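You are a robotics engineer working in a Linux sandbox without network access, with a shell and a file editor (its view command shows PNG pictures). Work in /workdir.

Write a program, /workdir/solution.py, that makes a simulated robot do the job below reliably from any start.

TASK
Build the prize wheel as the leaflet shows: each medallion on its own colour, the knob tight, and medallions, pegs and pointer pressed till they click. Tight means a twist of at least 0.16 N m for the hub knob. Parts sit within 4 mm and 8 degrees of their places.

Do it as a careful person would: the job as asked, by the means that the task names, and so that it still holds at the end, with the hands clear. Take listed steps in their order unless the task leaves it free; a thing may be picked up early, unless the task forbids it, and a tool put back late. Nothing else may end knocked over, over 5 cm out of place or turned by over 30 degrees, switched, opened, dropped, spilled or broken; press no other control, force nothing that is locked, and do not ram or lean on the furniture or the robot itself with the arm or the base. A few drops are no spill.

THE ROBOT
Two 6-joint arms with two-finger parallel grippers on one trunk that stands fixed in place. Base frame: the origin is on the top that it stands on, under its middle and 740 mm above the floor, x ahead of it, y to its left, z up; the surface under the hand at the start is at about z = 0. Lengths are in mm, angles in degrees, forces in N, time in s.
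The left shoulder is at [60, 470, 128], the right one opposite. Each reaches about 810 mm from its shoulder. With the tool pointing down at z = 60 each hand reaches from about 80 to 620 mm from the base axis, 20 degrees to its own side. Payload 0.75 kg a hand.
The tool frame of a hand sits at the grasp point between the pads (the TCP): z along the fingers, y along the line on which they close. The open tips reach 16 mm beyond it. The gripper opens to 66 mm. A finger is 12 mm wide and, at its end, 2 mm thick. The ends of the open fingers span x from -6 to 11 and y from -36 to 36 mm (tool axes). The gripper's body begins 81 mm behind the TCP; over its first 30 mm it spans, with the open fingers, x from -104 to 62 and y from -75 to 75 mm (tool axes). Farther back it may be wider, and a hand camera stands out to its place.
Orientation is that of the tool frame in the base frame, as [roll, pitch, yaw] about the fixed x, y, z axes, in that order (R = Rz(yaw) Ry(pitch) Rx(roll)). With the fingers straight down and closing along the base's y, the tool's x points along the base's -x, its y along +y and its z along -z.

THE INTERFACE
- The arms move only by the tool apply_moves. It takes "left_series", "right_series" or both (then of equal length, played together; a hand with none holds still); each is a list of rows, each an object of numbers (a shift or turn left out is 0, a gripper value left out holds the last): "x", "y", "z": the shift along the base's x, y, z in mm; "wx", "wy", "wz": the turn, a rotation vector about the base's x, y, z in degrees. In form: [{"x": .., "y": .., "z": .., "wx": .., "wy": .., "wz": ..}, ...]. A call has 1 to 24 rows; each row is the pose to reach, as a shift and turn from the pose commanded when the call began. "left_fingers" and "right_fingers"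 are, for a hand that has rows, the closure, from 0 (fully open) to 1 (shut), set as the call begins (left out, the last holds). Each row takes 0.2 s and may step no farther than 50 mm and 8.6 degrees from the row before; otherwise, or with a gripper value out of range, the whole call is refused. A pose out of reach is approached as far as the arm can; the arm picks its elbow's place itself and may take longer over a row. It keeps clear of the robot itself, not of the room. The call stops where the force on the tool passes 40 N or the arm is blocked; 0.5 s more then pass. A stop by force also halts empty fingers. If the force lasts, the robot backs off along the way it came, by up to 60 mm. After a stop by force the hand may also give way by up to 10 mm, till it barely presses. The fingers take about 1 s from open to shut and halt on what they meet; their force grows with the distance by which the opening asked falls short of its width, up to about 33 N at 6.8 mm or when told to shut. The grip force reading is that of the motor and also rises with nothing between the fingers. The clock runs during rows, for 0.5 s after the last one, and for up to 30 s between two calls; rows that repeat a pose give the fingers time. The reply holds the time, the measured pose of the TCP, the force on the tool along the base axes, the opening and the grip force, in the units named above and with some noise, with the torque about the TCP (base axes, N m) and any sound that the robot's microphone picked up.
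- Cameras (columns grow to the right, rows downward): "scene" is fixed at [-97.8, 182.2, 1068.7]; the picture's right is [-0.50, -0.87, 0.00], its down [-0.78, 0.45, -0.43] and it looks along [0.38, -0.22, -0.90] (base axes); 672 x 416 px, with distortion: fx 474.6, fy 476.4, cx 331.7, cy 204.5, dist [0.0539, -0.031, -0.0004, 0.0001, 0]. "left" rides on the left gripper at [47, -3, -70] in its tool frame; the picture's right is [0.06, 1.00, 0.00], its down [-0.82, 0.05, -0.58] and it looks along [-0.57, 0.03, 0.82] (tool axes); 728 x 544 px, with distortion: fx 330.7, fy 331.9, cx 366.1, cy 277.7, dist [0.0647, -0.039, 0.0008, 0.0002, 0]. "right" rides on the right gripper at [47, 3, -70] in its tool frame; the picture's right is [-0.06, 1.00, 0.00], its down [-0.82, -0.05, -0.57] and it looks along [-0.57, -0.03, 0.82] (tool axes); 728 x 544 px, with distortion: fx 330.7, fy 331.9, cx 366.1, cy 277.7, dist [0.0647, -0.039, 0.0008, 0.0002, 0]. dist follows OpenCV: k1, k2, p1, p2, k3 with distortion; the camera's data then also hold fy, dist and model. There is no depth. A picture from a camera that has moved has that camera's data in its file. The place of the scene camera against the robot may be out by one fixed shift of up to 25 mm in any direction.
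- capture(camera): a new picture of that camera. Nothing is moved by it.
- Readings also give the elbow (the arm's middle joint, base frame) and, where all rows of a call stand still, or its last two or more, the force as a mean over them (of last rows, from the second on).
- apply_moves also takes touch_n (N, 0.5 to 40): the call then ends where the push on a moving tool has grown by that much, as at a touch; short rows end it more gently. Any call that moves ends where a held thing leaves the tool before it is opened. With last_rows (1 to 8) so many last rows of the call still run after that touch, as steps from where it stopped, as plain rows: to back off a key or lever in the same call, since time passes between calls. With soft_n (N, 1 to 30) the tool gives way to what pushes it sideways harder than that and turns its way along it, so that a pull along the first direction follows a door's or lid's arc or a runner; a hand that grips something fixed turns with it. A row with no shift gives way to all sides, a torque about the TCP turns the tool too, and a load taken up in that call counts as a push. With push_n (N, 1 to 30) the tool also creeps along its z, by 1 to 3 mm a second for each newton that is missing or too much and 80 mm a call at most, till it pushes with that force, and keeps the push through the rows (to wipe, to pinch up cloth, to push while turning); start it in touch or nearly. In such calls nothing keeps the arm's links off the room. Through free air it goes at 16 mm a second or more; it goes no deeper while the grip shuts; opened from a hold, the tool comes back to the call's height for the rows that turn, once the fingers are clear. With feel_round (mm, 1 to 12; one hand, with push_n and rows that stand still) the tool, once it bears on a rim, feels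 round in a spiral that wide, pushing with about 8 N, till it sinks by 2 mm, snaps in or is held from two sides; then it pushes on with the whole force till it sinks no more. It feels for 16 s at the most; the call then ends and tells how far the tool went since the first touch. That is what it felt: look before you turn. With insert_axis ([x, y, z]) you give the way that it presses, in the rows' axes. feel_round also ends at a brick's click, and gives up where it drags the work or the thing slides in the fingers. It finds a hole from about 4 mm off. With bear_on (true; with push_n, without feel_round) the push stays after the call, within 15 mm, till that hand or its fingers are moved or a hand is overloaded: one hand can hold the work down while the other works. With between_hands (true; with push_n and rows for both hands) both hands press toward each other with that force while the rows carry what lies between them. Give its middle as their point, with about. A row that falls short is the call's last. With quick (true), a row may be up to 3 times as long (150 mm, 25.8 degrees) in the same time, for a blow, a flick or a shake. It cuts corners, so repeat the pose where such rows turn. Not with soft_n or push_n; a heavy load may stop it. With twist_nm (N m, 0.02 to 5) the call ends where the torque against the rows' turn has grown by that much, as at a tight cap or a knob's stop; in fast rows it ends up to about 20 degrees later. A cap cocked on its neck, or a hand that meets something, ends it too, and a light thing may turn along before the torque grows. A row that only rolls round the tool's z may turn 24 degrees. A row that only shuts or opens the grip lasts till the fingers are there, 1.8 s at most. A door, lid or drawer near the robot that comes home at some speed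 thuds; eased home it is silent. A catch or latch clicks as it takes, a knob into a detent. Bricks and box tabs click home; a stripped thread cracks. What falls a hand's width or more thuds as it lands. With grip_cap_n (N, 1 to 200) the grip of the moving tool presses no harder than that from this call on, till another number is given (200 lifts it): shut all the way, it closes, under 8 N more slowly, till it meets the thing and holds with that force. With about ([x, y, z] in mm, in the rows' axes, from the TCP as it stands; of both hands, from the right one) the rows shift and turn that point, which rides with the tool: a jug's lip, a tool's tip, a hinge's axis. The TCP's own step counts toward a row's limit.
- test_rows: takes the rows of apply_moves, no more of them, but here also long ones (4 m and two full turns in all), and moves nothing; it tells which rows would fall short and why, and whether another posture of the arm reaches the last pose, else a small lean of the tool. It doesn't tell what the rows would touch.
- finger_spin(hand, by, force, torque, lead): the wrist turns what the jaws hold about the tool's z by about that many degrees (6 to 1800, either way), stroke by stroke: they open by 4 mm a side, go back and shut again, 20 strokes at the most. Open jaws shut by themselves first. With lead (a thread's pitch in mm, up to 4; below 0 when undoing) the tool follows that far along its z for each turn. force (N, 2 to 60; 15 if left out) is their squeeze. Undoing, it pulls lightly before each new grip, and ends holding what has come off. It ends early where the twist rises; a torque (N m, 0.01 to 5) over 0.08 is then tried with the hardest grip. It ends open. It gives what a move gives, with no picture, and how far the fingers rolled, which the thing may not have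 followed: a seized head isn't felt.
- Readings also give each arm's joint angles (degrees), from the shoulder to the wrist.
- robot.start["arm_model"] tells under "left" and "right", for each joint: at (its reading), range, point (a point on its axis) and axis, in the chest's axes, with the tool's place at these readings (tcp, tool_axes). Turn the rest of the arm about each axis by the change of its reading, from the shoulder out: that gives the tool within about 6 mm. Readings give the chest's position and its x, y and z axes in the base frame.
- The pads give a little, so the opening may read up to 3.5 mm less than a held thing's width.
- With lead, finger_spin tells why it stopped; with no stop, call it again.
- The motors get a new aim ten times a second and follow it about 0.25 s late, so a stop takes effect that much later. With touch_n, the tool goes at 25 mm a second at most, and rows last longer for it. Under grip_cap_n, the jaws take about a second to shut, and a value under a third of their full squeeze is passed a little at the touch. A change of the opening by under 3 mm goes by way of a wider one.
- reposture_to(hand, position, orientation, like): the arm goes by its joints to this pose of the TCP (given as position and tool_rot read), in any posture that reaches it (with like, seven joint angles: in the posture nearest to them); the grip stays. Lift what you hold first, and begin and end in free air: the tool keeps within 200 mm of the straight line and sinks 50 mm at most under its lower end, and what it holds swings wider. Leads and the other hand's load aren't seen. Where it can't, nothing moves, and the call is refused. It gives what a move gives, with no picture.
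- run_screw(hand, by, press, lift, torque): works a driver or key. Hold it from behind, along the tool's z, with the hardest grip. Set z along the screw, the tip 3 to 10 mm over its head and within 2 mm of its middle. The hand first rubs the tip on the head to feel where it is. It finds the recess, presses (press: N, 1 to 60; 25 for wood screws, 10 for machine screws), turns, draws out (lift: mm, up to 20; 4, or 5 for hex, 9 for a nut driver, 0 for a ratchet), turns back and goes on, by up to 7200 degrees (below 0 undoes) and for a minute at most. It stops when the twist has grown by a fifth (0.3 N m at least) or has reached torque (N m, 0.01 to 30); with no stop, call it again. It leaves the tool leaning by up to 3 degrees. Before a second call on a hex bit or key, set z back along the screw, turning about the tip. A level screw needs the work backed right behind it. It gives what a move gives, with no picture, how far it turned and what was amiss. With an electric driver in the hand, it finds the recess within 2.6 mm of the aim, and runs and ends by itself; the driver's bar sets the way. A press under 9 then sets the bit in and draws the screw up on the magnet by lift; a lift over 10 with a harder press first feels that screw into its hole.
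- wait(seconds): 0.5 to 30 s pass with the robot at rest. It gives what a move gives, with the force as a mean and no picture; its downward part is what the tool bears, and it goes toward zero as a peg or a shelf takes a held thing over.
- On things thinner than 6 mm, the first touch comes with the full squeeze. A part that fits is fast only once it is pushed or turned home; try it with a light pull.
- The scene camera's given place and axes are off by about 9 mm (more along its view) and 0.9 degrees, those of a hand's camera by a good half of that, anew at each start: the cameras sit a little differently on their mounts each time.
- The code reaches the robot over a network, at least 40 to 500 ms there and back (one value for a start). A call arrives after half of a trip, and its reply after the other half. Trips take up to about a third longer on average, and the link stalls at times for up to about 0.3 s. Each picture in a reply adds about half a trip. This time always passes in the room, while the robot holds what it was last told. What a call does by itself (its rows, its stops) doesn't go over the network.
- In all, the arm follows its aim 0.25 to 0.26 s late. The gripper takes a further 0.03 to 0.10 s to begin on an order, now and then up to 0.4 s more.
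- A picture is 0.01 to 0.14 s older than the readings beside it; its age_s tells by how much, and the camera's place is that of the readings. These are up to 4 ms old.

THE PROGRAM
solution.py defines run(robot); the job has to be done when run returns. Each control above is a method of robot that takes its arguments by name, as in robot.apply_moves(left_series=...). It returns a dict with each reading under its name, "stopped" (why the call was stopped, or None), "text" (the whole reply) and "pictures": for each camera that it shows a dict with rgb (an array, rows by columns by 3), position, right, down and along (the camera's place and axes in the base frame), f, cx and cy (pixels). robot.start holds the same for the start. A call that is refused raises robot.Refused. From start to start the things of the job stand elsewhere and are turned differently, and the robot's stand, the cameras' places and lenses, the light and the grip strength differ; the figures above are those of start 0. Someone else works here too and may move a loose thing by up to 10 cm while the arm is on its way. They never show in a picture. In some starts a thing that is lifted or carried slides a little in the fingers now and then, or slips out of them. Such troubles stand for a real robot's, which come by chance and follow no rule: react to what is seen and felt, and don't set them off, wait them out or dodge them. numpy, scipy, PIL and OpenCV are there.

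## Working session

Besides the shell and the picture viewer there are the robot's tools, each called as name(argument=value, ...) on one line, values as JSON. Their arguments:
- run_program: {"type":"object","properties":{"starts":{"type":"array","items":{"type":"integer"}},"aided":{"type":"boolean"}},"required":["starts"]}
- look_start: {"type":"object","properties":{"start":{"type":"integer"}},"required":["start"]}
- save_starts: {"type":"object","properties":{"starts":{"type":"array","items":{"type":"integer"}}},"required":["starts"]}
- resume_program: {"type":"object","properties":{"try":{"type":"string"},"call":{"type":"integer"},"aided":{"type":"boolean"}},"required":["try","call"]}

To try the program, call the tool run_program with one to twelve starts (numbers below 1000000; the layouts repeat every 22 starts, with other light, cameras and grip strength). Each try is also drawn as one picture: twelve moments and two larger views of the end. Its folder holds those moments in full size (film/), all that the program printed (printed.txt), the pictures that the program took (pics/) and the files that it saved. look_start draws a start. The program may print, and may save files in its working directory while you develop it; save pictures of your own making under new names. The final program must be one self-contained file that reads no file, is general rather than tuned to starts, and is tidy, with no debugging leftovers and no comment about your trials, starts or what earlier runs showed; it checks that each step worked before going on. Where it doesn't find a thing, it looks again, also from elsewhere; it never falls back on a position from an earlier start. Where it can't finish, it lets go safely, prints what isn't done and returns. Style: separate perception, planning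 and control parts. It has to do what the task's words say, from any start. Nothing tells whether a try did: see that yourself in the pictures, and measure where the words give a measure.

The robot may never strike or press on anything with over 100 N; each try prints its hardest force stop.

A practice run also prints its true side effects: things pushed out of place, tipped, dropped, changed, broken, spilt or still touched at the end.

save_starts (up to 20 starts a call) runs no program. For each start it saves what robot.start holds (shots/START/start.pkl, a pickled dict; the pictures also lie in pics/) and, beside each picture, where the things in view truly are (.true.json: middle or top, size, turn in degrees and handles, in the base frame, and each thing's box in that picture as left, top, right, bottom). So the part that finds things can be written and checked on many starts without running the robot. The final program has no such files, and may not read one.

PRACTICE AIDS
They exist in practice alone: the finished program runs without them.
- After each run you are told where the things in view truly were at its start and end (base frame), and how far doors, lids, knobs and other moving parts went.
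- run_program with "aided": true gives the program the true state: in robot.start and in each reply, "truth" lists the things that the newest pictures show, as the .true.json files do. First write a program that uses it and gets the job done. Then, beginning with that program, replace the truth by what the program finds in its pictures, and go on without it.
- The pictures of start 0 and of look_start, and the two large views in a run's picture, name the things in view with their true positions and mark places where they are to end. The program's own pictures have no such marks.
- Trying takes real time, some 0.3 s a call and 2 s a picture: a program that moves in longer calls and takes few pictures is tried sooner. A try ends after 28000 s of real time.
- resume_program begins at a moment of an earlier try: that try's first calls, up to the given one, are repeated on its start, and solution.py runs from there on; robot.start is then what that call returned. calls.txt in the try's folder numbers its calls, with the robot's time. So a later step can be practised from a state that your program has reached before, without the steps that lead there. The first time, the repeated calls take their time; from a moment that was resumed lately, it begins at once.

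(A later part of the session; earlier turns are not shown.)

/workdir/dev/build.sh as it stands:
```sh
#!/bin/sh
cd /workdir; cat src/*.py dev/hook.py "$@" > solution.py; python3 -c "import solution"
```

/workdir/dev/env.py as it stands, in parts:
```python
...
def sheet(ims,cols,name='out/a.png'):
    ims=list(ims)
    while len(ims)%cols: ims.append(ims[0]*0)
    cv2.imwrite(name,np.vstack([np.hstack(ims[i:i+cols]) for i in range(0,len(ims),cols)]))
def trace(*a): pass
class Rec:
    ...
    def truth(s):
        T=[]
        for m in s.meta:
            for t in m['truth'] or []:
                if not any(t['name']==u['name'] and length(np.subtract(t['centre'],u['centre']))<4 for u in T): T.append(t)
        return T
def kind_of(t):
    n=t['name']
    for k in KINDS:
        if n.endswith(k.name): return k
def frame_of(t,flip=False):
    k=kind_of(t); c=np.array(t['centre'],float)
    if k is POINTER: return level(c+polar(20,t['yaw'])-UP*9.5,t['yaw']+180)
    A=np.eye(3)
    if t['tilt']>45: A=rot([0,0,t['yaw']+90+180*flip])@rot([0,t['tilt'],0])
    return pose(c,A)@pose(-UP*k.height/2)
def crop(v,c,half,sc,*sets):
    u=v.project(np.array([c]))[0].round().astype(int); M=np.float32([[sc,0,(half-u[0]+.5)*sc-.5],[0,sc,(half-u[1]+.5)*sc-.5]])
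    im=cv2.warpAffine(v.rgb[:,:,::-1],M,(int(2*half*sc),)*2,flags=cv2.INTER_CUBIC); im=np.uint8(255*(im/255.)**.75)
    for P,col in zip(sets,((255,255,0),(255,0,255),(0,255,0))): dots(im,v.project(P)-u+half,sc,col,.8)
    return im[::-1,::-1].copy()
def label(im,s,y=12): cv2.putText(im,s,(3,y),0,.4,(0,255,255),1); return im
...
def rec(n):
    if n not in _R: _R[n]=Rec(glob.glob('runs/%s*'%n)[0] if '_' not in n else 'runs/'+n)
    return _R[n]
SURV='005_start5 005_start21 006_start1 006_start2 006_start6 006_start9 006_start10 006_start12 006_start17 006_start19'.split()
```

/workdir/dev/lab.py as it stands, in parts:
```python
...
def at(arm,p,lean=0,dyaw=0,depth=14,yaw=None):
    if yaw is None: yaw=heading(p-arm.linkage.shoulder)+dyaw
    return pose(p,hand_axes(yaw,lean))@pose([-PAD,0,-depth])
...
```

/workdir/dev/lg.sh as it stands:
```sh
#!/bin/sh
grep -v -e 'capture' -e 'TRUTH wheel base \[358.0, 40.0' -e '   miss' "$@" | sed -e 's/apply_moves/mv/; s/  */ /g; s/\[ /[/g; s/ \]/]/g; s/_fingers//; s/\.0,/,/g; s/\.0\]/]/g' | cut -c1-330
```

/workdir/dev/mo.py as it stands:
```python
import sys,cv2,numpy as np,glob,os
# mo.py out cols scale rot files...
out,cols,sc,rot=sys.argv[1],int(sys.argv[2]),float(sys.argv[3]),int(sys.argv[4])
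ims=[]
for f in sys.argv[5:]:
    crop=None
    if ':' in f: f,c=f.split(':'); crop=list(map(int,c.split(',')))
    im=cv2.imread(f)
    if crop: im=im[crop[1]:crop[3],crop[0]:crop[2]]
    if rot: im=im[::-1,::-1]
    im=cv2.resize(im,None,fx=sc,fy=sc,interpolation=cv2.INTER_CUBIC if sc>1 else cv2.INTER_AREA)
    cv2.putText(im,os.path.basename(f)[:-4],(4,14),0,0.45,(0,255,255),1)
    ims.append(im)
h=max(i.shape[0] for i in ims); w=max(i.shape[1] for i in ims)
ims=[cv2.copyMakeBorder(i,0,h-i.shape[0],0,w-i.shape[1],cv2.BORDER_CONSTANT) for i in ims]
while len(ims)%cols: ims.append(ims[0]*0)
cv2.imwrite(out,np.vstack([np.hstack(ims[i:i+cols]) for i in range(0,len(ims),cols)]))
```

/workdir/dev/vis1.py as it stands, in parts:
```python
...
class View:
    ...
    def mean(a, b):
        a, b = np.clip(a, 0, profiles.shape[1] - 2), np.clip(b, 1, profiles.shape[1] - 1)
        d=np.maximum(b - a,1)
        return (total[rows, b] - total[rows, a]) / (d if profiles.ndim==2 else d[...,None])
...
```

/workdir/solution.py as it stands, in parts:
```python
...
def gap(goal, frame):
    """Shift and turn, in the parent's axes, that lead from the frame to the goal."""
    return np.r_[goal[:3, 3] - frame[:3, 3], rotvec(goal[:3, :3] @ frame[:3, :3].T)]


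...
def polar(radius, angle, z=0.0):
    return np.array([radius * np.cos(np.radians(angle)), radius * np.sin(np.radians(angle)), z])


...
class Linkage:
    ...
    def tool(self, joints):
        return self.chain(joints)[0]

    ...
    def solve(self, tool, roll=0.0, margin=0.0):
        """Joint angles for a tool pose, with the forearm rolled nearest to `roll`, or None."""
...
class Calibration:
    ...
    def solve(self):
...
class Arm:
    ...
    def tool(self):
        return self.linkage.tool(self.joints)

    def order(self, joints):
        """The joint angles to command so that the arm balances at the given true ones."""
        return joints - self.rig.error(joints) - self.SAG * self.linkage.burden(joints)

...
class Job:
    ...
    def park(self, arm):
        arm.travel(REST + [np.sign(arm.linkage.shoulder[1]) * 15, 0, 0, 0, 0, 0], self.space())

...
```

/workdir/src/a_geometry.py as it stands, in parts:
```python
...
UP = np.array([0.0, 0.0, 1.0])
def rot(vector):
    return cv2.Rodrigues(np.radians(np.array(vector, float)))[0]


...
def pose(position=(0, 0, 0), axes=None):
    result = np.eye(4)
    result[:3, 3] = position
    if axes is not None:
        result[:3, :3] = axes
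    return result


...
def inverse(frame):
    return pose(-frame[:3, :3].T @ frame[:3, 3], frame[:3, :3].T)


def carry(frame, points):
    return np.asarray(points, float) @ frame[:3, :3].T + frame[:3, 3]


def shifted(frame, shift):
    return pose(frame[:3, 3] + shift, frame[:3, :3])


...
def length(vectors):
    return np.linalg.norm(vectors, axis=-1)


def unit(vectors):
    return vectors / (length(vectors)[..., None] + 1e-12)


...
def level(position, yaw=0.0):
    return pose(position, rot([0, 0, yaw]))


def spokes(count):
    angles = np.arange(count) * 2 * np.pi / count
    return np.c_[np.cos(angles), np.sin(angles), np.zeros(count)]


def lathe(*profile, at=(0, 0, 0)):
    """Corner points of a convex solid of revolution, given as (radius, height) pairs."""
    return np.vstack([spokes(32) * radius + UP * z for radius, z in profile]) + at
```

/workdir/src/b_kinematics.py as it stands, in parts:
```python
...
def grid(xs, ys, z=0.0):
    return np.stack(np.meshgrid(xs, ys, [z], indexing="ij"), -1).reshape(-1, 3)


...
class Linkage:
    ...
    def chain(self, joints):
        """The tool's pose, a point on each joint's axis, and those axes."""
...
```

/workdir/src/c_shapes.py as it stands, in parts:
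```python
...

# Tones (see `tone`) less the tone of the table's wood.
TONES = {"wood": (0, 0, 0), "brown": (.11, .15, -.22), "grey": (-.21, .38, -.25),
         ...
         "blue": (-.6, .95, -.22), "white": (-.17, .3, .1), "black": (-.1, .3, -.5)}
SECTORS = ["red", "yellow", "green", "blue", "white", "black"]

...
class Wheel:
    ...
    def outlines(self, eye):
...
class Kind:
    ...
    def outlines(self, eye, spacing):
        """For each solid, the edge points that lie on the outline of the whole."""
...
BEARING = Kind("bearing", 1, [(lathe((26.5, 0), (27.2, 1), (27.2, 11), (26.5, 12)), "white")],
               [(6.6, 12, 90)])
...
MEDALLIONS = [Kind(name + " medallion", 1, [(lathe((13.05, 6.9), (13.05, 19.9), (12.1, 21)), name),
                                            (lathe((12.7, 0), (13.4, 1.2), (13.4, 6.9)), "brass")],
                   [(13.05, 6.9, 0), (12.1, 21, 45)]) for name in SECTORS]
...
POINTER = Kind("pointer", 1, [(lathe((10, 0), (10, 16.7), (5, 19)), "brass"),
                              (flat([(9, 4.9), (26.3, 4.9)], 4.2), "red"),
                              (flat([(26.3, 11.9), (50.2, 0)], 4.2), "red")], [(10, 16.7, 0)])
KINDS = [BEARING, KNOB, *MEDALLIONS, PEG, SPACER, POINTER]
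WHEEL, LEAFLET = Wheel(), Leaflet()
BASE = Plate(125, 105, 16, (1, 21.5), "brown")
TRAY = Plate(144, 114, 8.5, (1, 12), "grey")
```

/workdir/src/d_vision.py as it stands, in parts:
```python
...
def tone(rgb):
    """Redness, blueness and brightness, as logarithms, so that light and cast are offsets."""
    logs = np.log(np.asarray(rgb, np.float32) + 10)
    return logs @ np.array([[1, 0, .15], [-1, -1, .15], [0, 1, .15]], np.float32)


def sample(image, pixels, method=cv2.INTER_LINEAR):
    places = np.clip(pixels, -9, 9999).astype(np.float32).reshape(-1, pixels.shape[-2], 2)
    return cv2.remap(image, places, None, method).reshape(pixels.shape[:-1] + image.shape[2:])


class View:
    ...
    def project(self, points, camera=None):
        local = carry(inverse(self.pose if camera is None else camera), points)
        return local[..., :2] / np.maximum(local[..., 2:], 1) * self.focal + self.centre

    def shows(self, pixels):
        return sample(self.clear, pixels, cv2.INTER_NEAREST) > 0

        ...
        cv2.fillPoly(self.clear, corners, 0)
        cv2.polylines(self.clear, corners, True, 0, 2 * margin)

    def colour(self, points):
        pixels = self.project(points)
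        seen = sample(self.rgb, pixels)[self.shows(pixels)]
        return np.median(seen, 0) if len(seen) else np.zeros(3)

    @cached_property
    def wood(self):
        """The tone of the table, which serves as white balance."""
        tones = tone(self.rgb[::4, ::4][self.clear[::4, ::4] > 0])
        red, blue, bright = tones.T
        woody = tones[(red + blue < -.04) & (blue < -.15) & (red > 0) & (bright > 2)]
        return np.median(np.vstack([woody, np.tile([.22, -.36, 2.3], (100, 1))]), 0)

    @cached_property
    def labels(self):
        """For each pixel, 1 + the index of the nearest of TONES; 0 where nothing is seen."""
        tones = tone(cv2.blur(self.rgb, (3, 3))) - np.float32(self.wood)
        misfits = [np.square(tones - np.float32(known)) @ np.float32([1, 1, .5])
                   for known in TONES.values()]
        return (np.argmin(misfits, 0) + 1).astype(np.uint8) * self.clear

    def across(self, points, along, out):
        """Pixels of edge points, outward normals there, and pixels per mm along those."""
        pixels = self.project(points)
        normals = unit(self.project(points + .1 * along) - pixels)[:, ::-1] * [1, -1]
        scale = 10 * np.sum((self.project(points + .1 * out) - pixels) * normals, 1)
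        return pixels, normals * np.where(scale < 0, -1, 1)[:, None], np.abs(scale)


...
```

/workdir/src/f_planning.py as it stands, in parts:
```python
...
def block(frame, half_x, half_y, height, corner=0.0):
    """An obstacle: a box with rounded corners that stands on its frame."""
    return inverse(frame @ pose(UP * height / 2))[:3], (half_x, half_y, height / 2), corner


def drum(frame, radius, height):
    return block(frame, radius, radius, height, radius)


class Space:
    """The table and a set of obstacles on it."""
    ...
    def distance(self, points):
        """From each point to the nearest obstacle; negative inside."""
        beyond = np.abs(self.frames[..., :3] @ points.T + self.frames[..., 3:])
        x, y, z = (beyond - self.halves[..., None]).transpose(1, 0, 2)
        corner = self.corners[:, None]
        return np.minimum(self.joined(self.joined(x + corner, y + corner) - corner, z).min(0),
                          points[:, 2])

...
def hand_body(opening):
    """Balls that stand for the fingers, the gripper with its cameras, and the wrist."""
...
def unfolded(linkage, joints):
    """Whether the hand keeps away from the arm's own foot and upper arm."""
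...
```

```bash
cd /workdir; python3 - <<'E'
s=open('src/c_shapes.py').read()
a=s.index('# Tones (see'); b=s.index('SECTORS =')
s=s[:a]+'''# For each colour its tone (see `tone`) less that of the table's wood, and how far it scatters.
TONES = {"wood": [(0, 0, -.02), (.07, .09, .11)], "grey": [(-.2, .37, -.21), (.07, .07, .1)],
         "brown": [(.11, .15, -.22), (.08, .08, .1)], "brass": [(.08, -.36, -.26), (.16, .22, .22)],
         "red": [(.9, .23, -.25), (.2, .12, .17)], "yellow": [(-.07, -.6, -.04), (.1, .25, .13)],
         "green": [(-.77, -.11, -.25), (.2, .12, .17)], "blue": [(-.54, .9, -.2), (.15, .15, .17)],
         "white": [(-.18, .31, .12), (.09, .08, .12)], "black": [(-.09, .28, -.54), (.09, .11, .16)]}
'''+s[b:]
open('src/c_shapes.py','w').write(s)
s=open('src/d_vision.py').read()
s=s.replace("for known in TONES.values()]","for known, _ in TONES.values()]")
s=s.replace('''    def across(self''','''    @cached_property
    def likeness(self):
        """For each colour, a picture of how surely the pixels have it, from 0 to 255."""
        tones, odds = tone(cv2.GaussianBlur(self.rgb, (3, 3), .7)) - np.float32(self.wood), []
        for known, scatter in np.float32(list(TONES.values())):
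            misfit = 1 + np.square(tones - known) @ (scatter ** -2 / 6)
            odds.append(1 / (np.square(np.square(misfit)) * scatter.prod()))
        rivals = sum(odds[:3]) + sum(odds[3:]) / 4
        return {name: np.uint8(255 * odd / (.75 * odd + rivals)) for name, odd in zip(TONES, odds)}

    def across(self''')
open('src/d_vision.py','w').write(s)
E
cat > src/e_parts.py <<'E'


# =============================================================================================
# Perception, third part: finding the small parts.
# =============================================================================================

def resting(kind, middle, yaw, tilt):
    """The pose of a part that stands (tilt 0), lies (90) or is upside down (180) on a spot."""
    rise = kind.radius if tilt == 90 else kind.height / 2
    return level(middle + UP * rise, yaw) @ pose(axes=rot([0, tilt, 0])) @ pose(-UP * kind.height / 2)


def match(view, kind, frame, shifts):
    """How well a picture shows a part at a pose after each shift, from 0 to 1."""
    eye, middle = carry(inverse(frame), view.eye), carry(frame, UP * kind.height / 2)
    moves = (view.project(middle + shifts) - view.project(middle))[:, None]
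    scores = []
    for rows, (corners, colour) in zip(kind.outlines(eye, 2.5), kind.solids):
        if rows.shape[1]:
            pixels, normals, _ = view.across(carry(frame, rows[0]), *(rows[1:] @ frame[:3, :3].T))
            core = (pixels + view.project(carry(frame, corners.mean(0)))) / 2
            inner, outer = (tone(sample(view.rgb, pixels + d * normals + moves)) for d in (-1.5, 1.5))
            inside, outside = (sample(view.likeness[colour], places + moves) / np.float32(255)
                               for places in (core, pixels + 3 * normals))
            scores.append([np.minimum(length(inner - outer) / .2, 1), inside, 1 - outside])
    sharp, filled, alone = np.dstack(scores).mean(-1)
    return sharp * (.25 + .75 * filled) * (.25 + .75 * alone)


def locate(views, kind, frame, reach):
    """The best score over several pictures, and the pose for it, within `reach` on the level."""
    steps = np.arange(-reach, reach + .1, 1.25)
    shifts, scores = grid(steps, steps), []
    for view in views:
        score = match(view, kind, frame, shifts).reshape(len(steps), -1)
        scores.append((.2 * score + .8 * maximum_filter(score, 3)).ravel())
    scores = np.sum(scores, 0) / (len(views) + .2)
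    return scores.max(), shifted(frame, shifts[scores.argmax()])


def visible(view, points, space):
    """Which points a picture shows from near enough, with nothing large in the way."""
    sights = view.eye - points
    seen = view.shows(view.project(points)) & (length(sights) < 400) & (unit(sights)[:, 2] > .45)
    for way in (6, 16, 32, 60, 100):
        seen[seen] = space.distance((points + unit(sights) * way)[seen]) > 0
    return seen


def blobs(views, cells, space):
    """For each colour of a part, the cells of a 4 mm map above which a patch of it stands out."""
    points, layers = cells.reshape(-1, 3), []
    colours = {kind.solids[0][1] for kind in KINDS}
    for rise in (7, 16):
        total, count = {colour: np.zeros(len(points)) for colour in colours}, .3
        for view in views:
            seen = visible(view, points + UP * rise, space)
            count = count + seen
            for colour in colours if seen.any() else ():
                total[colour][seen] += sample(view.likeness[colour], view.project(points[seen] + UP * rise))
        layers.append({colour: (total[colour] / count / 255).reshape(cells.shape[:2]) for colour in colours})
    for colour in colours:
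        strength = np.max([cv2.GaussianBlur(layer[colour], (0, 0), size) - cv2.GaussianBlur(layer[colour], (0, 0), 4 * size)
                           for layer in layers for size in (.8, 1.6, 3.2)], 0)
        yield colour, cells[(strength == maximum_filter(strength, 5)) & (strength > .2)]


def candidates(views, cells, space):
    """Scores, kinds and poses of whatever looks like a part on a map of the table."""
    for colour, spots in blobs(views, cells, space):
        trace("blobs", colour, len(spots))  # DEV
        for spot, kind in itertools.product(spots, KINDS):
            if kind.solids[0][1] != colour:
                continue
            around = spot + lathe((kind.radius, 8), (kind.radius, kind.height))[::4]
            useful = sorted((view for view in views if visible(view, around, space).mean() > .8),
                            key=lambda view: length(view.eye - spot))[:4]
            for tilts in ((0,), (90, 180)) if useful else ():
                found = [locate(useful, kind, resting(kind, spot, yaw, tilt), 7.5) for tilt in tilts
                         for yaw in range(0, 360, 15 if tilt == 90 or kind is POINTER else 360)]
                score, frame = max(found, key=lambda option: option[0])
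                yield score, kind, frame
                if score > .7 or kind in (POINTER, BEARING):
                    break
E
cat > dev/det1.py <<'E'
exec(open('dev/env.py').read())
def setup(d):
    r=rec(d); M=r.marks; views=[r.view(m) for m in r.meta if m['side']=='right'][-24:]
    bl=[drum(np.eye(4),48,130),drum(pose([60,-470,0]),105,22),drum(pose([60,-470,0]),72,160),block(M['base'],*BASE.size,BASE.corner),block(M['leaflet']@pose(axes=LEAFLET.slope)@pose([150,0,-160]),150,210,160)]
    space=Space(bl); xs,ys=np.arange(-470,310,4.),np.arange(-300,290,4.)
    loc=grid(xs,ys); loc[:,2]=4*np.all(np.abs(loc[:,:2])<TRAY.size[:2],1); cells=carry(M['tray'],loc).reshape(len(xs),len(ys),3)
    return r,views,cells,space
if __name__=='__main__':
  ims=[]
  for d in SURV[int(sys.argv[1]):int(sys.argv[2])]:
    r,views,cells,space=setup(d); T=[t for t in r.truth() if kind_of(t)]; t0=time.time()
    [v.likeness for v in views]; t1=time.time()
    C=sorted(candidates(views,cells,space),key=lambda c:-c[0]); print(d,len(C),'time %.1f %.1f'%(t1-t0,time.time()-t1))
    keep=[]; out=[]
    for s,k,f in C:
        c=carry(f,UP*k.height/2); dup=[o for o in keep if length((o[0]-c)[:2])<(o[1].radius+k.radius)*.9]
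        if dup:
            if not dup[0][2] : dup[0][2].append('%s %d'%(k.name[:3],s*100))
            continue
        keep.append((c,k,[],s,f))
    for c,k,alt,s,f in keep[:21]:
        t=min(T,key=lambda t:length(t['centre']-c)); tilt=np.degrees(np.arccos(f[2,2])); ok=length(t['centre']-c)<(30 if k is POINTER else 12)
        out.append(('' if ok and kind_of(t) is k and abs(tilt-t['tilt'])<30 else 'WRONG:' if ok else '?%d,%d:'%tuple(c[:2]))+'%s%s %d'%(k.name[:3],'' if tilt<5 else '/%d'%tilt,s*100)+('(%s)'%alt[0] if alt and int(alt[0][4:])>s*100-15 else ''))
    print('  ',', '.join(out)); print('   missed',[(t['name'],t['centre']) for t in T if min(length(t['centre']-o[0]) for o in keep[:21])>(12 if 'poin' not in t['name'] else 30)])
E
(python3 dev/det1.py 0 5 > out/d1.txt 2>&1 &  python3 dev/det1.py 5 10 > out/d2.txt 2>&1; wait); cat out/d1.txt out/d2.txt
```

```text
005_start5 282 time 1.6 31.0
   bea 78, WRONG:peg/180 72(peg 68), peg 72, yel 69(yel 61), WRONG:peg/180 65(peg 64), WRONG:peg/180 65(peg 64), gre 64(gre 58), WRONG:whi/90 64(whi 50), WRONG:spa/180 63(spa 63), ?484,-298:poi 58(peg 52), red 56(red 49), ?403,-43:peg/90 56, WRONG:peg/180 55(peg 46), bla 53(bla 53), blu 52(blu 48), whi 49(whi 44), ?208,39:peg/90 45, ?225,-29:peg/90 42, ?250,-30:peg/90 41, ?208,15:peg/90 36(peg 26), ?503,17:spa/180 34(spa 33)
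   missed []
005_start21 302 time 1.2 36.2
   peg 80, bea 77, peg 77, peg 77, poi 76, spa 76, peg 74, peg 73, yel 72, peg 66(peg 65), kno 61(kno 51), red 58(red 49), gre 57(gre 50), whi 55(whi 47), blu 54(blu 52), bla 49(bla 44), ?230,254:spa/90 48(spa 43), ?130,-36:peg/90 43, ?406,8:spa/180 40(spa 40), ?271,-35:peg/90 38, ?302,-34:peg/90 35
   missed []
006_start1 245 time 1.6 32.6
   WRONG:peg/180 81(peg 69), peg 80, yel 76, peg/90 76, bea 74, WRONG:peg/180 70(peg 67), kno 67(kno 66), peg/90 65, ?307,-396:poi 64, red 57(red 55), ?179,-116:peg/90 56, gre 56(gre 53), whi 54(whi 47), blu 54(blu 47), spa 49(spa 49), bla 47(bla 42), ?348,-29:peg/90 35, ?210,0:peg/90 34, ?524,3:spa 32(spa 31), ?234,-31:peg/90 31, ?259,-31:peg/90 28
   missed []
006_start2 272 time 1.7 37.7
   bea 91, peg 77, peg 76, ?211,-485:poi 75, peg 73, peg 72, ?113,-290:peg 72, yel 71, peg 71, gre 69(gre 59), red 58(red 51), whi 56(whi 49), kno 55(kno 47), blu 55(blu 54), spa 49(spa 49), bla 46(bla 46), ?311,-146:peg/90 39(kno 28), ?177,-143:peg/90 35(kno 21), ?233,-160:kno/90 32(kno 29), ?484,-182:spa/90 32(whi 22), ?177,-473:red/90 31(red 22)
   missed []
006_start6 302 time 1.6 42.9
   peg 86, bea 77, peg 71, yel 70, ?450,-323:poi 69, ?224,-136:peg/90 69, WRONG:peg/180 66(peg 64), peg/90 62, peg 62(peg 61), WRONG:gre/90 60(gre 57), bla 60(bla 51), blu 57(blu 52), red 56(red 52), kno 55(kno 51), ?267,82:peg/90 55(peg 42), WRONG:spa/180 53(spa 53), whi 50(whi 41), ?271,14:peg/90 45, ?273,-51:peg/90 41, ?270,-13:peg/90 39, ?264,44:peg/90 36(kno 23)
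   missed []
006_start9 245 time 1.6 21.6
   bea 86, peg 82, peg 79, ?168,-274:peg/180 78(peg 69), peg 78, yel 77, ?181,-378:poi 74, spa 73, peg 70, gre 65(gre 54), red 57(red 51), ?259,41:peg/90 56, blu 56(blu 47), ?258,-4:peg/90 53(peg 47), kno 51(kno 47), whi 51(whi 45), ?259,79:peg/90 49, WRONG:bla/180 45(bla 40), ?258,94:peg/90 44, ?276,-78:peg/90 41, ?302,-77:peg/90 40
   missed [('brass peg', [321.0, -100.0, 7.0])]
006_start10 234 time 1.3 25.6
   bea 88, peg 79, peg 75, ?434,-234:poi 74, ?262,-224:peg 71, peg 70, yel 67(yel 61), WRONG:peg/180 66(peg 61), WRONG:kno/180 63(kno 62), peg/90 59(peg 54), gre 58(gre 55), blu 55(blu 48), spa 52(spa 52), bla 52(bla 50), red 50(red 49), whi 47(whi 36), ?449,-83:peg/90 40, ?262,-80:peg/90 35, ?553,-56:spa 33(spa 33), ?568,-155:spa/90 29(whi 26), ?384,-84:peg/90 28(kno 27)
   missed []
006_start12 332 time 1.4 45.5
   bea 90, peg 78, spa 72, peg 71, peg 71, peg 70, red 68(red 65), ?458,-390:peg/90 62, kno 60(kno 46), ?175,-240:poi 58, peg 57(peg 55), blu 55(blu 55), whi 55(whi 47), gre 53(gre 50), yel 52(yel 48), ?370,200:spa/90 49(spa 40), bla 38(bla 33), ?457,-72:peg/90 38(poi 24), ?558,-61:spa 30(spa 28), ?397,188:peg/90 29(poi 22), ?455,188:peg/90 29(poi 16)
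   missed []
006_start17 320 time 1.5 41.0
   bea 83, ?404,-345:poi 79, WRONG:peg/180 77(peg 65), ?520,-376:peg 72, peg 71, WRONG:peg/180 68(peg 64), peg 68(peg 68), WRONG:peg/180 63(peg 59), red 57(red 55), blu 54(blu 50), gre 54(gre 53), kno 53(kno 49), yel 47(yel 46), ?390,204:spa/90 45, whi 44(whi 34), bla 41(bla 36), ?516,-423:spa 41(spa 41), ?410,202:spa/90 40(bla 29), ?454,-82:peg/90 37, ?400,188:peg/90 31, ?257,-30:peg/90 30(peg 22)
   missed [('long spacer', [502.0, -417.0, 29.0])]
006_start19 228 time 1.7 29.0
   bea 83, ?448,-346:poi 81, ?507,-244:peg 80, peg 77, peg 74, yel 73, peg 72, peg 71, peg 70, gre 59(gre 52), red 57(red 52), blu 57(blu 48), whi 55(whi 49), WRONG:spa/180 54(spa 54), ?275,154:peg/90 53, kno 52(kno 47), ?269,41:peg/90 49, bla 48(spa 43), ?271,74:peg/90 45, ?269,23:peg/90 42, ?278,-20:peg/90 41
   missed []
```

```bash
cd /workdir; cat > dev/det2.py <<'E'
__name__='x'
exec(open('dev/det1.py').read())
ims=[]
for d,names in eval(sys.argv[1]):
    r,views,cells,space=setup(d); T=[t for t in r.truth() if kind_of(t)]
    for name,i in names:
        t=[t for t in T if name in t['name']][i]; k=kind_of(t); spot=np.array([*t['centre'][:2],t['foot_top_z'][0]]); print(t)
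        around = spot + lathe((k.radius, 8), (k.radius, k.height))[::4]
        useful = sorted((view for view in views if visible(view, around, space).mean() > .8), key=lambda view: length(view.eye - spot))[:4]
        s,f=locate(useful,k,frame_of(t),10)
        ims+=[label(crop(v,carry(f,UP*k.height/2),36,2.5,carry(f,np.hstack(list(k.outlines(carry(inverse(f),v.eye),4)))[0])),'%s %d %d'%(name,s*100,length(v.eye-spot))) for v in useful]+[np.zeros((180,180,3),np.uint8)]*(4-len(useful))
sheet(ims,8)
E
python3 dev/det2.py "(('006_start17',(('peg',0),('peg',1),('peg',2),('spacer',0),('black',0),('yellow',0))),('006_start9',(('peg',0),('peg',1),('peg',2),('peg',3),('peg',4),('knob',0))))" | cut -c1-150
```

```text
{'name': 'brass peg', 'centre': [445.0, -106.0, 15.0], 'size': [12.0, 12.0, 30.0], 'yaw': 100.0, 'tilt': 0, 'foot_top_z': [0.0, 30.0]}
{'name': 'brass peg', 'centre': [202.0, -152.0, 15.0], 'size': [12.0, 12.0, 30.0], 'yaw': 63.0, 'tilt': 0, 'foot_top_z': [0.0, 30.0]}
{'name': 'brass peg', 'centre': [208.0, -428.0, 15.0], 'size': [12.0, 12.0, 30.0], 'yaw': -8.0, 'tilt': 0, 'foot_top_z': [0.0, 30.0]}
{'name': 'long spacer', 'centre': [502.0, -417.0, 29.0], 'size': [18.0, 18.0, 58.0], 'yaw': 66.0, 'tilt': 0, 'foot_top_z': [0.0, 58.0]}
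{'name': 'black medallion', 'centre': [339.0, -347.0, 15.0], 'size': [27.0, 27.0, 21.0], 'yaw': 50.0, 'tilt': 0, 'foot_top_z': [4.0, 25.0]}
{'name': 'yellow medallion', 'centre': [187.0, -270.0, 11.0], 'size': [27.0, 27.0, 21.0], 'yaw': -111.0, 'tilt': 0, 'foot_top_z': [0.0, 21.0]}
{'name': 'brass peg', 'centre': [321.0, -100.0, 7.0], 'size': [12.0, 12.0, 30.0], 'yaw': 174.0, 'tilt': 76, 'foot_top_z': [-3.0, 18.0]}
{'name': 'brass peg', 'centre': [516.0, -37.0, 15.0], 'size': [12.0, 12.0, 30.0], 'yaw': -102.0, 'tilt': 0, 'foot_top_z': [0.0, 30.0]}
{'name': 'brass peg', 'centre': [524.0, -406.0, 15.0], 'size': [12.0, 12.0, 30.0], 'yaw': 13.0, 'tilt': 0, 'foot_top_z': [0.0, 30.0]}
{'name': 'brass peg', 'centre': [513.0, -348.0, 15.0], 'size': [12.0, 12.0, 30.0], 'yaw': -113.0, 'tilt': 0, 'foot_top_z': [0.0, 30.0]}
{'name': 'brass peg', 'centre': [373.0, -233.0, 19.0], 'size': [12.0, 12.0, 30.0], 'yaw': 106.0, 'tilt': 0, 'foot_top_z': [4.0, 34.0]}
{'name': 'hub knob', 'centre': [206.0, -465.0, 9.0], 'size': [32.0, 32.0, 18.0], 'yaw': -16.0, 'tilt': 0, 'foot_top_z': [0.0, 18.0]}
```

View /workdir/out/a.png

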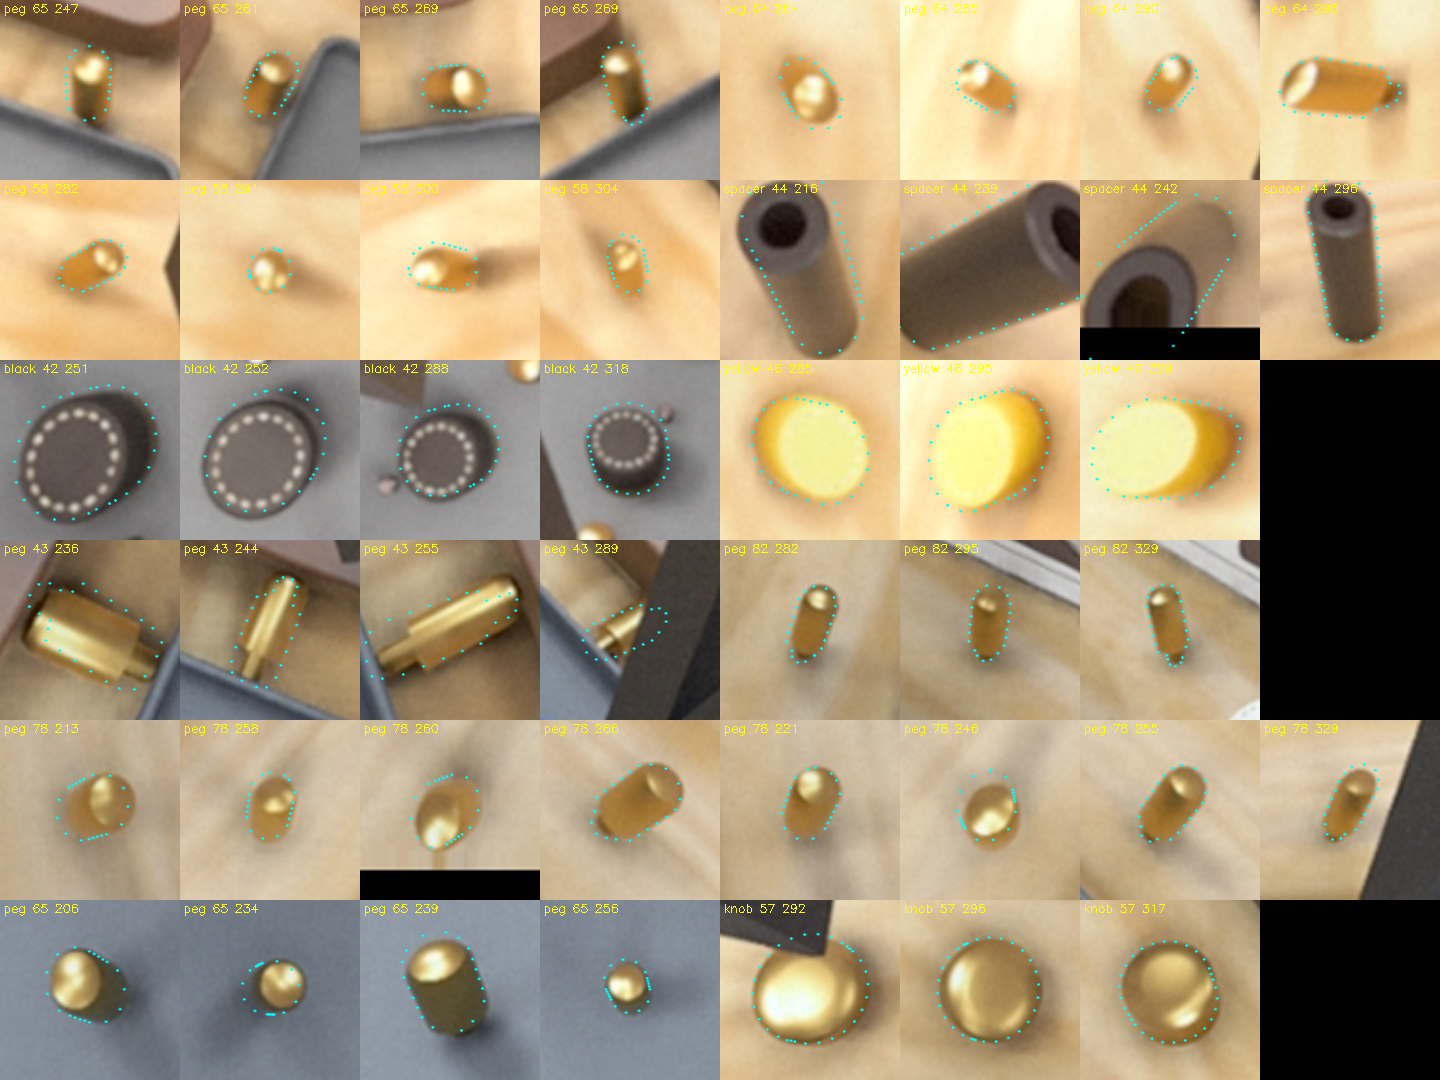

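```bash
cd /workdir; python3 - <<'E'
s=open('src/c_shapes.py').read()
s=s.replace('(13.4, 6.9)), "brass")]','(13.4, 6.9)), name)]')
s=s.replace('"yellow": [(-.07, -.6, -.04), (.1, .25, .13)]','"yellow": [(-.09, -.55, -.02), (.09, .27, .12)]').replace('"black": [(-.09, .28, -.54), (.09, .11, .16)]','"black": [(-.08, .25, -.52), (.09, .13, .15)]')
open('src/c_shapes.py','w').write(s)
s=open('src/e_parts.py').read()
a=s.index('def match('); b=s.index('def locate(')
s=s[:a]+'''def match(view, kind, frame, shifts):
    """How well a picture shows a part at a pose after each shift, from 0 to 1.

    The part's colour has to fill its outline, and to end there in an edge on every side."""
    eye, middle = carry(inverse(frame), view.eye), carry(frame, UP * kind.height / 2)
    moves = (view.project(middle + shifts) - view.project(middle))[:, None]
    scores, sides = [], []
    for rows, (corners, colour) in zip(kind.outlines(eye, 2.5), kind.solids):
        if rows.shape[1]:
            pixels, normals, _ = view.across(carry(frame, rows[0]), *(rows[1:] @ frame[:3, :3].T))
            core = (pixels + view.project(carry(frame, corners.mean(0)))) / 2
            inner, outer = (tone(sample(view.rgb, pixels + d * normals + moves)) for d in (-2, 1))
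            inside, outside = (sample(view.likeness[colour], places + moves) / np.float32(255)
                               for places in (core, pixels + 3 * normals))
            scores.append([np.minimum(length(inner - outer) / .18, 1) * (1 - .6 * outside), inside])
            sides.append(np.maximum(normals @ spokes(8)[:, :2].T, 0) ** 4 + 1e-3)
    (edge, inside), sides = np.dstack(scores), np.vstack(sides)
    return np.prod(edge @ sides / sides.sum(0), 1) ** (1 / 8) * np.minimum(.25 + inside.mean(1), 1)


'''+s[b:]
s=s.replace('''                yield score, kind, frame
''','''                if space.distance(carry(frame, kind.corners) + 3 * UP).min() > -3:
                    yield score * (1 - .1 * (1 - frame[2, 2])), kind, frame
''').replace("if score > .7 or","if not .15 < score < .7 or")
s=s.replace('''        yield colour, cells[(strength == maximum_filter(strength, 5)) & (strength > .2)]''','''        peaks = (strength == maximum_filter(strength, 5)) & (strength > .2)
        yield colour, cells[peaks][np.argsort(-strength[peaks])[:35 if colour == "brass" else 14]]''')
open('src/e_parts.py','w').write(s)
E
sed -i 's/;  *t0=time.time()/; t0=time.time()/' dev/det1.py
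(python3 dev/det1.py 0 5 > out/d1.txt 2>&1 &  python3 dev/det1.py 5 10 > out/d2.txt 2>&1; wait); cat out/d1.txt out/d2.txt | sed 's/missed \[\]//' | grep -v '^ *$'
```

```text
005_start5 112 time 1.7 19.3
   gre 94, blu 93, yel 92, red 91, bea 87, bla 86, peg 85, peg 85, whi 83, peg 80, peg 80, ?484,-298:poi 76, spa 72, kno 61(peg 54), WRONG:peg 57(peg 53), ?402,-41:peg 48, ?483,-323:red 42(red 39), ?352,-40:peg 26(poi 17), ?331,-40:peg 25(poi 20), ?254,-39:peg 23, ?189,-369:peg/90 20(peg 16)
005_start21 109 time 1.4 14.9
   red 95, yel 94, peg 94, gre 94, blu 94, peg 92, peg 90, whi 89, peg 89, spa 88, peg 88, bla 87, poi 86, peg 79, bea 78, kno 73, ?211,255:spa 41(bla 38), ?195,-50:kno/90 36(poi 23), ?272,253:bla 33(bla 32), ?122,-49:peg 33(poi 28), WRONG:red/90 32(red 31)
006_start1 125 time 1.2 14.6
   red 94, yel 94, gre 94, blu 90, peg 90, peg 86, whi 85, kno 82, peg 82, peg/90 80, bla 79, bea 76, ?307,-396:poi 76, peg/90 71, spa 67(spa 53), ?179,-114:peg/90 62, ?282,-389:red 33(red 27), ?376,264:bla 28(bla 22), ?207,-314:spa 28(spa 22), ?338,264:spa/90 22(spa 17), ?400,-353:spa/90 22
006_start2 117 time 1.5 15.7
   red 95, gre 95, bea 94, whi 93, blu 93, yel 93, peg 92, peg 89, peg 88, peg 87, ?211,-485:poi 87, ?113,-290:peg 87, peg 85, bla 77, kno 71, spa 70, ?189,-473:red/90 47(red 44), ?237,-160:kno/90 37(peg 33), ?274,-161:peg 35(kno 29), ?321,-159:peg 26, ?177,-155:peg 24(kno 23)
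006_start6 128 time 1.2 18.6
   yel 95, blu 94, peg 94, gre 93, red 92, whi 85, bea 81, peg 81, bla 79, peg 77, ?450,-323:poi 77, ?224,-136:peg/90 76, peg 76, peg/90 70, kno 69, spa 61(spa 49), ?436,-345:red 48(red 35), ?258,35:peg 31, ?262,-23:peg 27, ?370,213:spa/90 24(spa 22), ?338,-87:peg 24(kno 24)
006_start9 110 time 2.0 19.3
   gre 94, red 94, blu 92, peg 91, yel 91, peg 89, ?181,-378:poi 88, peg 87, peg 87, bea 87, ?167,-274:peg 86, whi 85, spa 78, bla 74, kno 66, peg/90 47(peg 44), ?180,-352:red 36(red 29), ?400,213:peg/90 29(poi 23), ?252,13:peg 26, ?252,-4:peg 25, ?361,217:bla/90 25(spa 23)
006_start10 124 time 1.6 14.1
   gre 94, red 91, blu 91, bea 90, yel 90, peg 89, ?262,-224:peg 87, peg 87, bla 86, ?434,-234:poi 82, peg 82, kno 75, peg 75, whi 71, peg/90 65(peg 58), spa 60(spa 48), ?429,-210:red/90 35(red 33), ?483,-135:peg 27, ?329,-105:kno/90 26(kno 25), ?354,211:spa 22(spa 21), ?372,-96:peg 19
006_start12 175 time 1.3 19.0
   red 94, blu 94, peg 93, bea 93, gre 92, peg 87, peg 86, peg 85, spa 84, yel 80, whi 75, kno 75, peg 72, ?458,-390:peg/90 69, ?175,-240:poi 69, bla 67(bla 55), ?151,-237:red/90 40(red 37), ?383,197:bla/90 36(bla 33), ?330,199:spa 35(bla 31), ?485,-51:peg 29, ?455,188:peg/90 28(spa 18)
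006_start17 148 time 1.2 18.1
   gre 94, red 94, ?404,-345:poi 91, blu 91, bea 85, peg 84, peg 83, ?520,-377:peg 83, peg 82, yel 79, peg 78, whi 75, peg 71, bla 68(bla 56), kno 66, ?397,200:bla/90 40(bla 38), ?429,-330:red 32(red 30), ?252,-29:peg 30(peg 25), ?339,-102:kno/90 30(kno 26), ?381,-95:peg 29(peg 24), ?386,176:peg 27(peg 25)
   missed [('long spacer', [502.0, -417.0, 29.0])]
006_start19 112 time 1.2 13.7
   red 95, gre 95, blu 94, yel 93, peg 93, whi 92, ?506,-244:peg 91, ?448,-346:poi 91, peg 88, peg 88, peg 87, bea 84, bla 82, peg 79, spa 72, kno 66, ?456,-321:red/90 40(red 40), ?261,83:peg 33, ?350,259:spa 31(bla 28), ?262,149:peg 31, ?260,21:peg 28
```

```bash
cd /workdir; cat runs/*/log.txt | grep -o "\[['\"][a-zA-Z].*" | sed 's/-\?[0-9.]\+/N/g' | sort | uniq -c | sort -rn | cut -c1-330 | head -14; sed -n '/^RESUME=(/,$p' runs/014_start0/solution.py runs/015_start0/solution.py | grep -A16 '^RESUME=('| cut -c1-220; dev/lg.sh runs/014_start0/log.txt | grep -i -B3 -A6 'twist.*torque\|stop' | cut -c1-230 | head -24
cat > dev/x4.py <<'E'
def main(job):
    R=job.right; job.park(job.left); job.park(R); ch=np.random.default_rng(0); out=[]
    while len(out)<450:
        p=R.linkage.shoulder*[1,1,0]+polar(ch.uniform(115,270),ch.uniform(-30,120),ch.choice([8,20,90]))
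        q=R.linkage.solve(at(R,p,ch.uniform(-35,50),ch.uniform(-180,180)),margin=4)
        if q is None: continue
        o=R.linkage.tool(R.command); qs=np.linspace(R.joints,q,13)[1:]
        r=SPY.r.test_rows(right_series=[dict(zip(("x","y","z","wx","wy","wz"),gap(R.linkage.tool(R.order(x)),o).tolist())) for x in qs])
        out.append((q,R.order(q),r))
    pickle.dump(out,open('tr.pkl','wb'))
E
dev/build.sh dev/lab.py dev/x4.py;  python3 dev/mo.py out/a.png 3 0.7 1 $(ls runs/011_start0/pics/*_right.png | sed -n '5p;6p;14p')
```

```text
     26 ["right hand out of reach, approached as far as the arm can: row N (row N: the arm would meet the robot's body; short by N mm and N degrees)"]
      4 ['stopped']})")
      3 ['heard: snap']
      3 ['fingers rolled: N', 'strokes: N', 'stopped: the arm has no room for the strokes']
      2 ['left hand out of reach, approached as far as the arm can: row N (row N: joint N at its end (N is at the shoulder); short by N mm and N degrees)']
      2 ['fingers rolled: N', 'strokes: N']
      2 ["refused"])
      1 ['the right tool went since the first touch: [N, N, N]']
      1 ['stopped in row N (left hand): the torque grew by the amount asked; the commanded pose is now the measured one']
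      1 ["stopped in row N (left hand): the force on the tool changed by as much as was asked; the commanded pose now lies on the row's line, as far along as the tool got"]
RESUME=('012_start0',199)
def main(job):
    R,L=job.right,job.left
    g=shifted(L.tool,[1,-2,0]); L.settle(g,.7); snap(L)
    J=np.eye(6)
    L.play([L.command+J[1]*.3*i for i in range(1,6)]); snap(L)
    for k in range(3):
        while L.readings[5]<140:
            r=L.play([L.command+J[5]*5*i for i in range(1,7)],twist_nm=.25); snap(L)
            if r['stopped']: break
        if r['stopped']: break
        hold(L,1,opening=45); L.shake(L.order(L.posture(shifted(L.tool,[0,0,0]))))
        q=L.posture(shifted(g,-UP*4)); q[5]=-100; L.follow(joint_line(L.linkage,L.joints,q)); L.settle(L.linkage.tool(q),1); hold(L,1,opening=0); snap(L)
    for i in range(8): L.play([L.command+J[5]*2]*3); snap(L)
    checkpoint(job,'knob on')
    L.shake(L.order(L.joints))
    hold(L,1,opening=66); L.glide(shifted(L.tool,UP*40)); snap(L); job.park(L)
--
RESUME=('014_start0',284)
def main(job):
    R,L=job.right,job.left
    J=np.eye(6); q0=L.posture(pose([360,58,78.5+14],hand_axes(-50)))
    for k in range(7):
        hold(L,1,opening=45)
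        q=L.posture(pose([360,58,77.5+14-k*.9],hand_axes(-50))); q[5]=-150; L.follow(joint_line(L.linkage,L.joints,q)); L.settle(L.linkage.tool(q),1); hold(L,1,opening=0); snap(L)
        while L.readings[5]<140:
            r=L.play([L.command+J[5]*5*i for i in range(1,21)],twist_nm=.2); snap(L)
            if r['stopped']: break
        if r['stopped']: break
    for i in range(10): L.play([L.command+J[5]*2]*3); snap(L)
    checkpoint(job,'knob on')
    L.shake(L.order(L.joints))
    hold(L,1,opening=66); L.glide(shifted(L.tool,UP*40)); snap(L); job.park(L)
    checkpoint(job,'knob done')
```

run_program(starts=[0], aided=true)

```text
start 0: the program ran to its end; ended at 168 s after 452 calls; force stops 0; side effects: none; picture: runs/028_start0/film.png
truly, at the start (base frame, mm): wheel base middle [358.0, 40.0, 45.0], turned -90.0 degrees; nylon bearing middle [386.0, -299.0, 10.0], turned 112.0 degrees; prize wheel middle [373.0, 316.0, 20.0], turned -60.0 degrees; long spacer middle [495.0, 57.0, 29.0], turned -103.0 degrees; red medallion middle [165.0, -375.0, 11.0], turned -103.0 degrees; yellow medallion middle [366.0, -188.0, 15.0], turned -4.0 degrees; green medallion middle [407.0, -472.0, 11.0], turned 142.0 degrees; blue medallion middle [275.0, -468.0, 11.0], turned 102.0 degrees; white medallion middle [347.0, -471.0, 11.0], turned -126.0 degrees; hub knob middle [156.0, -165.0, 9.0], turned -68.0 degrees; black medallion middle [190.0, -267.0, 11.0], turned 89.0 degrees; brass peg middle [500.0, 141.0, 15.0], turned -75.0 degrees; brass peg middle [189.0, -424.0, 15.0], turned -10.0 degrees; brass peg middle [152.0, -117.0, 15.0], turned 141.0 degrees; brass peg middle [448.0, -316.0, 19.0], turned 136.0 degrees; brass peg middle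 [516.0, -355.0, 15.0], turned -59.0 degrees
truly, at the end (base frame, mm): wheel base middle [358.0, 40.0, 45.0], turned -90.0 degrees; nylon bearing middle [386.0, -299.0, 10.0], turned 112.0 degrees; prize wheel middle [373.0, 316.0, 20.0], turned -60.0 degrees; long spacer middle [495.0, 57.0, 29.0], turned -103.0 degrees; red medallion middle [165.0, -375.0, 11.0], turned -103.0 degrees; yellow medallion middle [366.0, -188.0, 15.0], turned -4.0 degrees; green medallion middle [407.0, -472.0, 11.0], turned 142.0 degrees; blue medallion middle [275.0, -468.0, 11.0], turned 102.0 degrees; white medallion middle [347.0, -471.0, 11.0], turned -126.0 degrees; hub knob middle [156.0, -165.0, 9.0], turned -68.0 degrees; black medallion middle [190.0, -267.0, 11.0], turned 89.0 degrees; brass peg middle [500.0, 141.0, 15.0], turned -75.0 degrees; brass peg middle [189.0, -424.0, 15.0], turned -10.0 degrees; brass peg middle [152.0, -117.0, 15.0], turned 141.0 degrees; brass peg middle [448.0, -316.0, 19.0], turned 136.0 degrees; brass peg middle [516.0, -355.0, 15.0], turned -59.0 degrees
calls 2 real 199 robot 2
```

View /workdir/out/a.png

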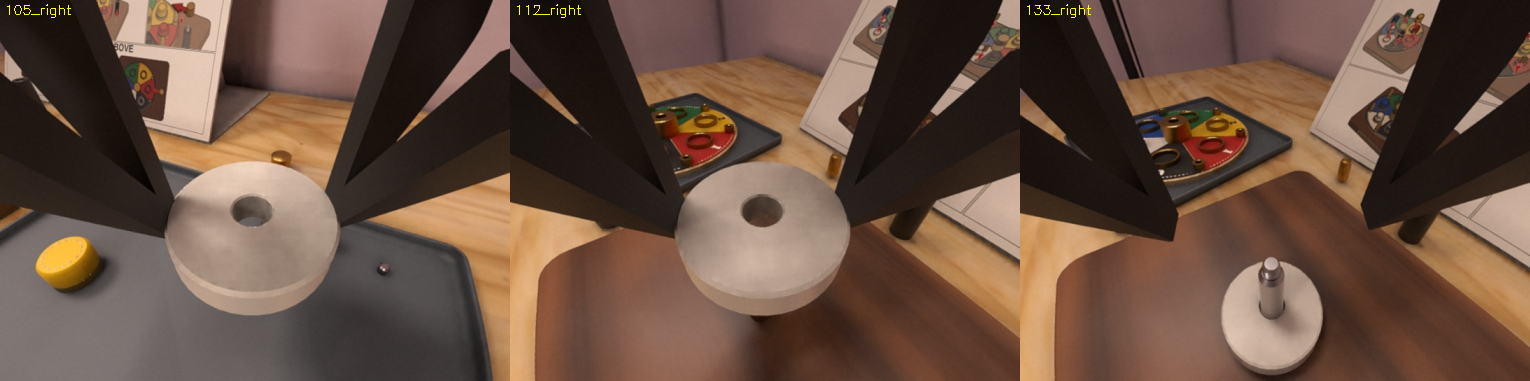

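```bash
cd /workdir; cat > dev/an16.py <<'E'
exec(open('dev/env.py').read())
import re,collections
O=pickle.load(open('runs/028_start0/tr.pkl','rb')); L=rec('027').rigs['right'].linkage
print(O[0][2].keys())
for k,v in collections.Counter(re.sub(r'-?[0-9.]+','N',o[2]['text']) for o in O).most_common(7): print(v,k[:330].replace('\n','|'))
B=hand_body(66); X=[]
for q,c,r in O:
    t=r['text']; bad='meet' in t
    if not bad and 'short' in t: continue
    tool,P,_=L.chain(q); pts=carry(tool,B[:,:3]); rad=length((pts-L.shoulder)[:,:2])-B[:,3]
    up=P[2]-P[1]; d=pts-P[1]; du=length(d-np.clip(d@up/(up@up),0,1)[:,None]*up)-B[:,3]
    X.append([bad,np.min(rad[pts[:,2]<40],initial=300),np.min(rad[pts[:,2]<180],initial=300),du.min(),unfolded(L,q),*q])
X=np.array(X); print(len(X),X[:,0].sum())
np.set_printoptions(precision=0)
b=X[X[:,0]==1]; print(b[np.argsort(-b[:,2])][:14,1:]); print(b[np.argsort(-b[:,3])][:6,1:])
for lo in range(40,180,15): m=(X[:,2]>=lo)&(X[:,2]<lo+15); print(lo,m.sum(),X[m,0].sum(),end=' | ')
E
python3 dev/an16.py
```

```text
dict_keys(['stopped', 'text', 'every row is in reach', 'truth', 'pictures'])
294 every row is in reach
31 right hand would fall short: row N (row N: the arm would meet the robot's body; short by N mm and N degrees; no clear posture reaches the last pose from here; it does with the tool turned by [N, N, N] degrees about the base axes)
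25 right hand would fall short: row N, N, N (row N: the arm would meet the robot's body; short by N mm and N degrees; no clear posture reaches the last pose from here)
17 right hand would fall short: row N, N (row N: the arm would meet the robot's body; short by N mm and N degrees; no clear posture reaches the last pose from here; it does with the tool turned by [N, N, N] degrees about the base axes)
15 right hand would fall short: row N, N (row N: joint N at its end (N is at the shoulder); short by N mm and N degrees; another posture of the arm reaches the last pose)
13 right hand would fall short: row N, N (row N: the arm would meet the robot's body; short by N mm and N degrees; no clear posture reaches the last pose from here)
13 right hand would fall short: row N, N, N (row N: joint N at its end (N is at the shoulder); short by N mm and N degrees; another posture of the arm reaches the last pose)
394 100.0
[[ 111.  111.  101.    1.  -59.   10.  141.   24.   75. -165.]
 [ 125.  101.  103.    1.   -1.   -6.  152.   36.   55.   39.]
 [ 300.   97.   94.    1.  130.  -20.  141.   -9.   86.  -18.]
 [ 144.   94.  105.    1.  -12.  -13.  155.   45.   52.   51.]
 [ 135.   93.   97.    1.  -54.  -18.  154.   30.   51. -116.]
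 [ 105.   92.   88.    0.  -47.   -5.  148.   20.   64. -156.]
 [ 131.   90.   97.    1.   59.  -12.  156.  -44.   56.  136.]
 [ 154.   87.   99.    1.  148.  -11.  162.  -68.   50.  140.]
 [ 111.   86.   88.    1.  -42.  -11.  150.   21.   58. -144.]
 [ 300.   86.   78.    1.  102.  -21.  142.  -14.   86.  -24.]
 [ 119.   86.   86.    1.   10.  -23.  153.    0.   50.   84.]
 [ 113.   84.   85.    1.   14.  -15.  154.  -32.   58.  134.]
 [ 127.   84.   85.    1.  -24.  -23.  153.    8.   48.  100.]
 [  90.   83.   77.    0.   42.    2.  145.   16.   72. -167.]]
[[ 144.   94.  105.    1.  -12.  -13.  155.   45.   52.   51.]
 [ 125.  101.  103.    1.   -1.   -6.  152.   36.   55.   39.]
 [ 111.  111.  101.    1.  -59.   10.  141.   24.   75. -165.]
 [ 154.   87.   99.    1.  148.  -11.  162.  -68.   50.  140.]
 [ 131.   90.   97.    1.   59.  -12.  156.  -44.   56.  136.]
 [ 135.   93.   97.    1.  -54.  -18.  154.   30.   51. -116.]]
40 31 25.0 | 55 28 18.0 | 70 31 16.0 | 85 39 9.0 | 100 41 2.0 | 115 43 0.0 | 130 35 0.0 | 145 30 0.0 | 160 19 0.0 | 175 23 0.0 | 
```

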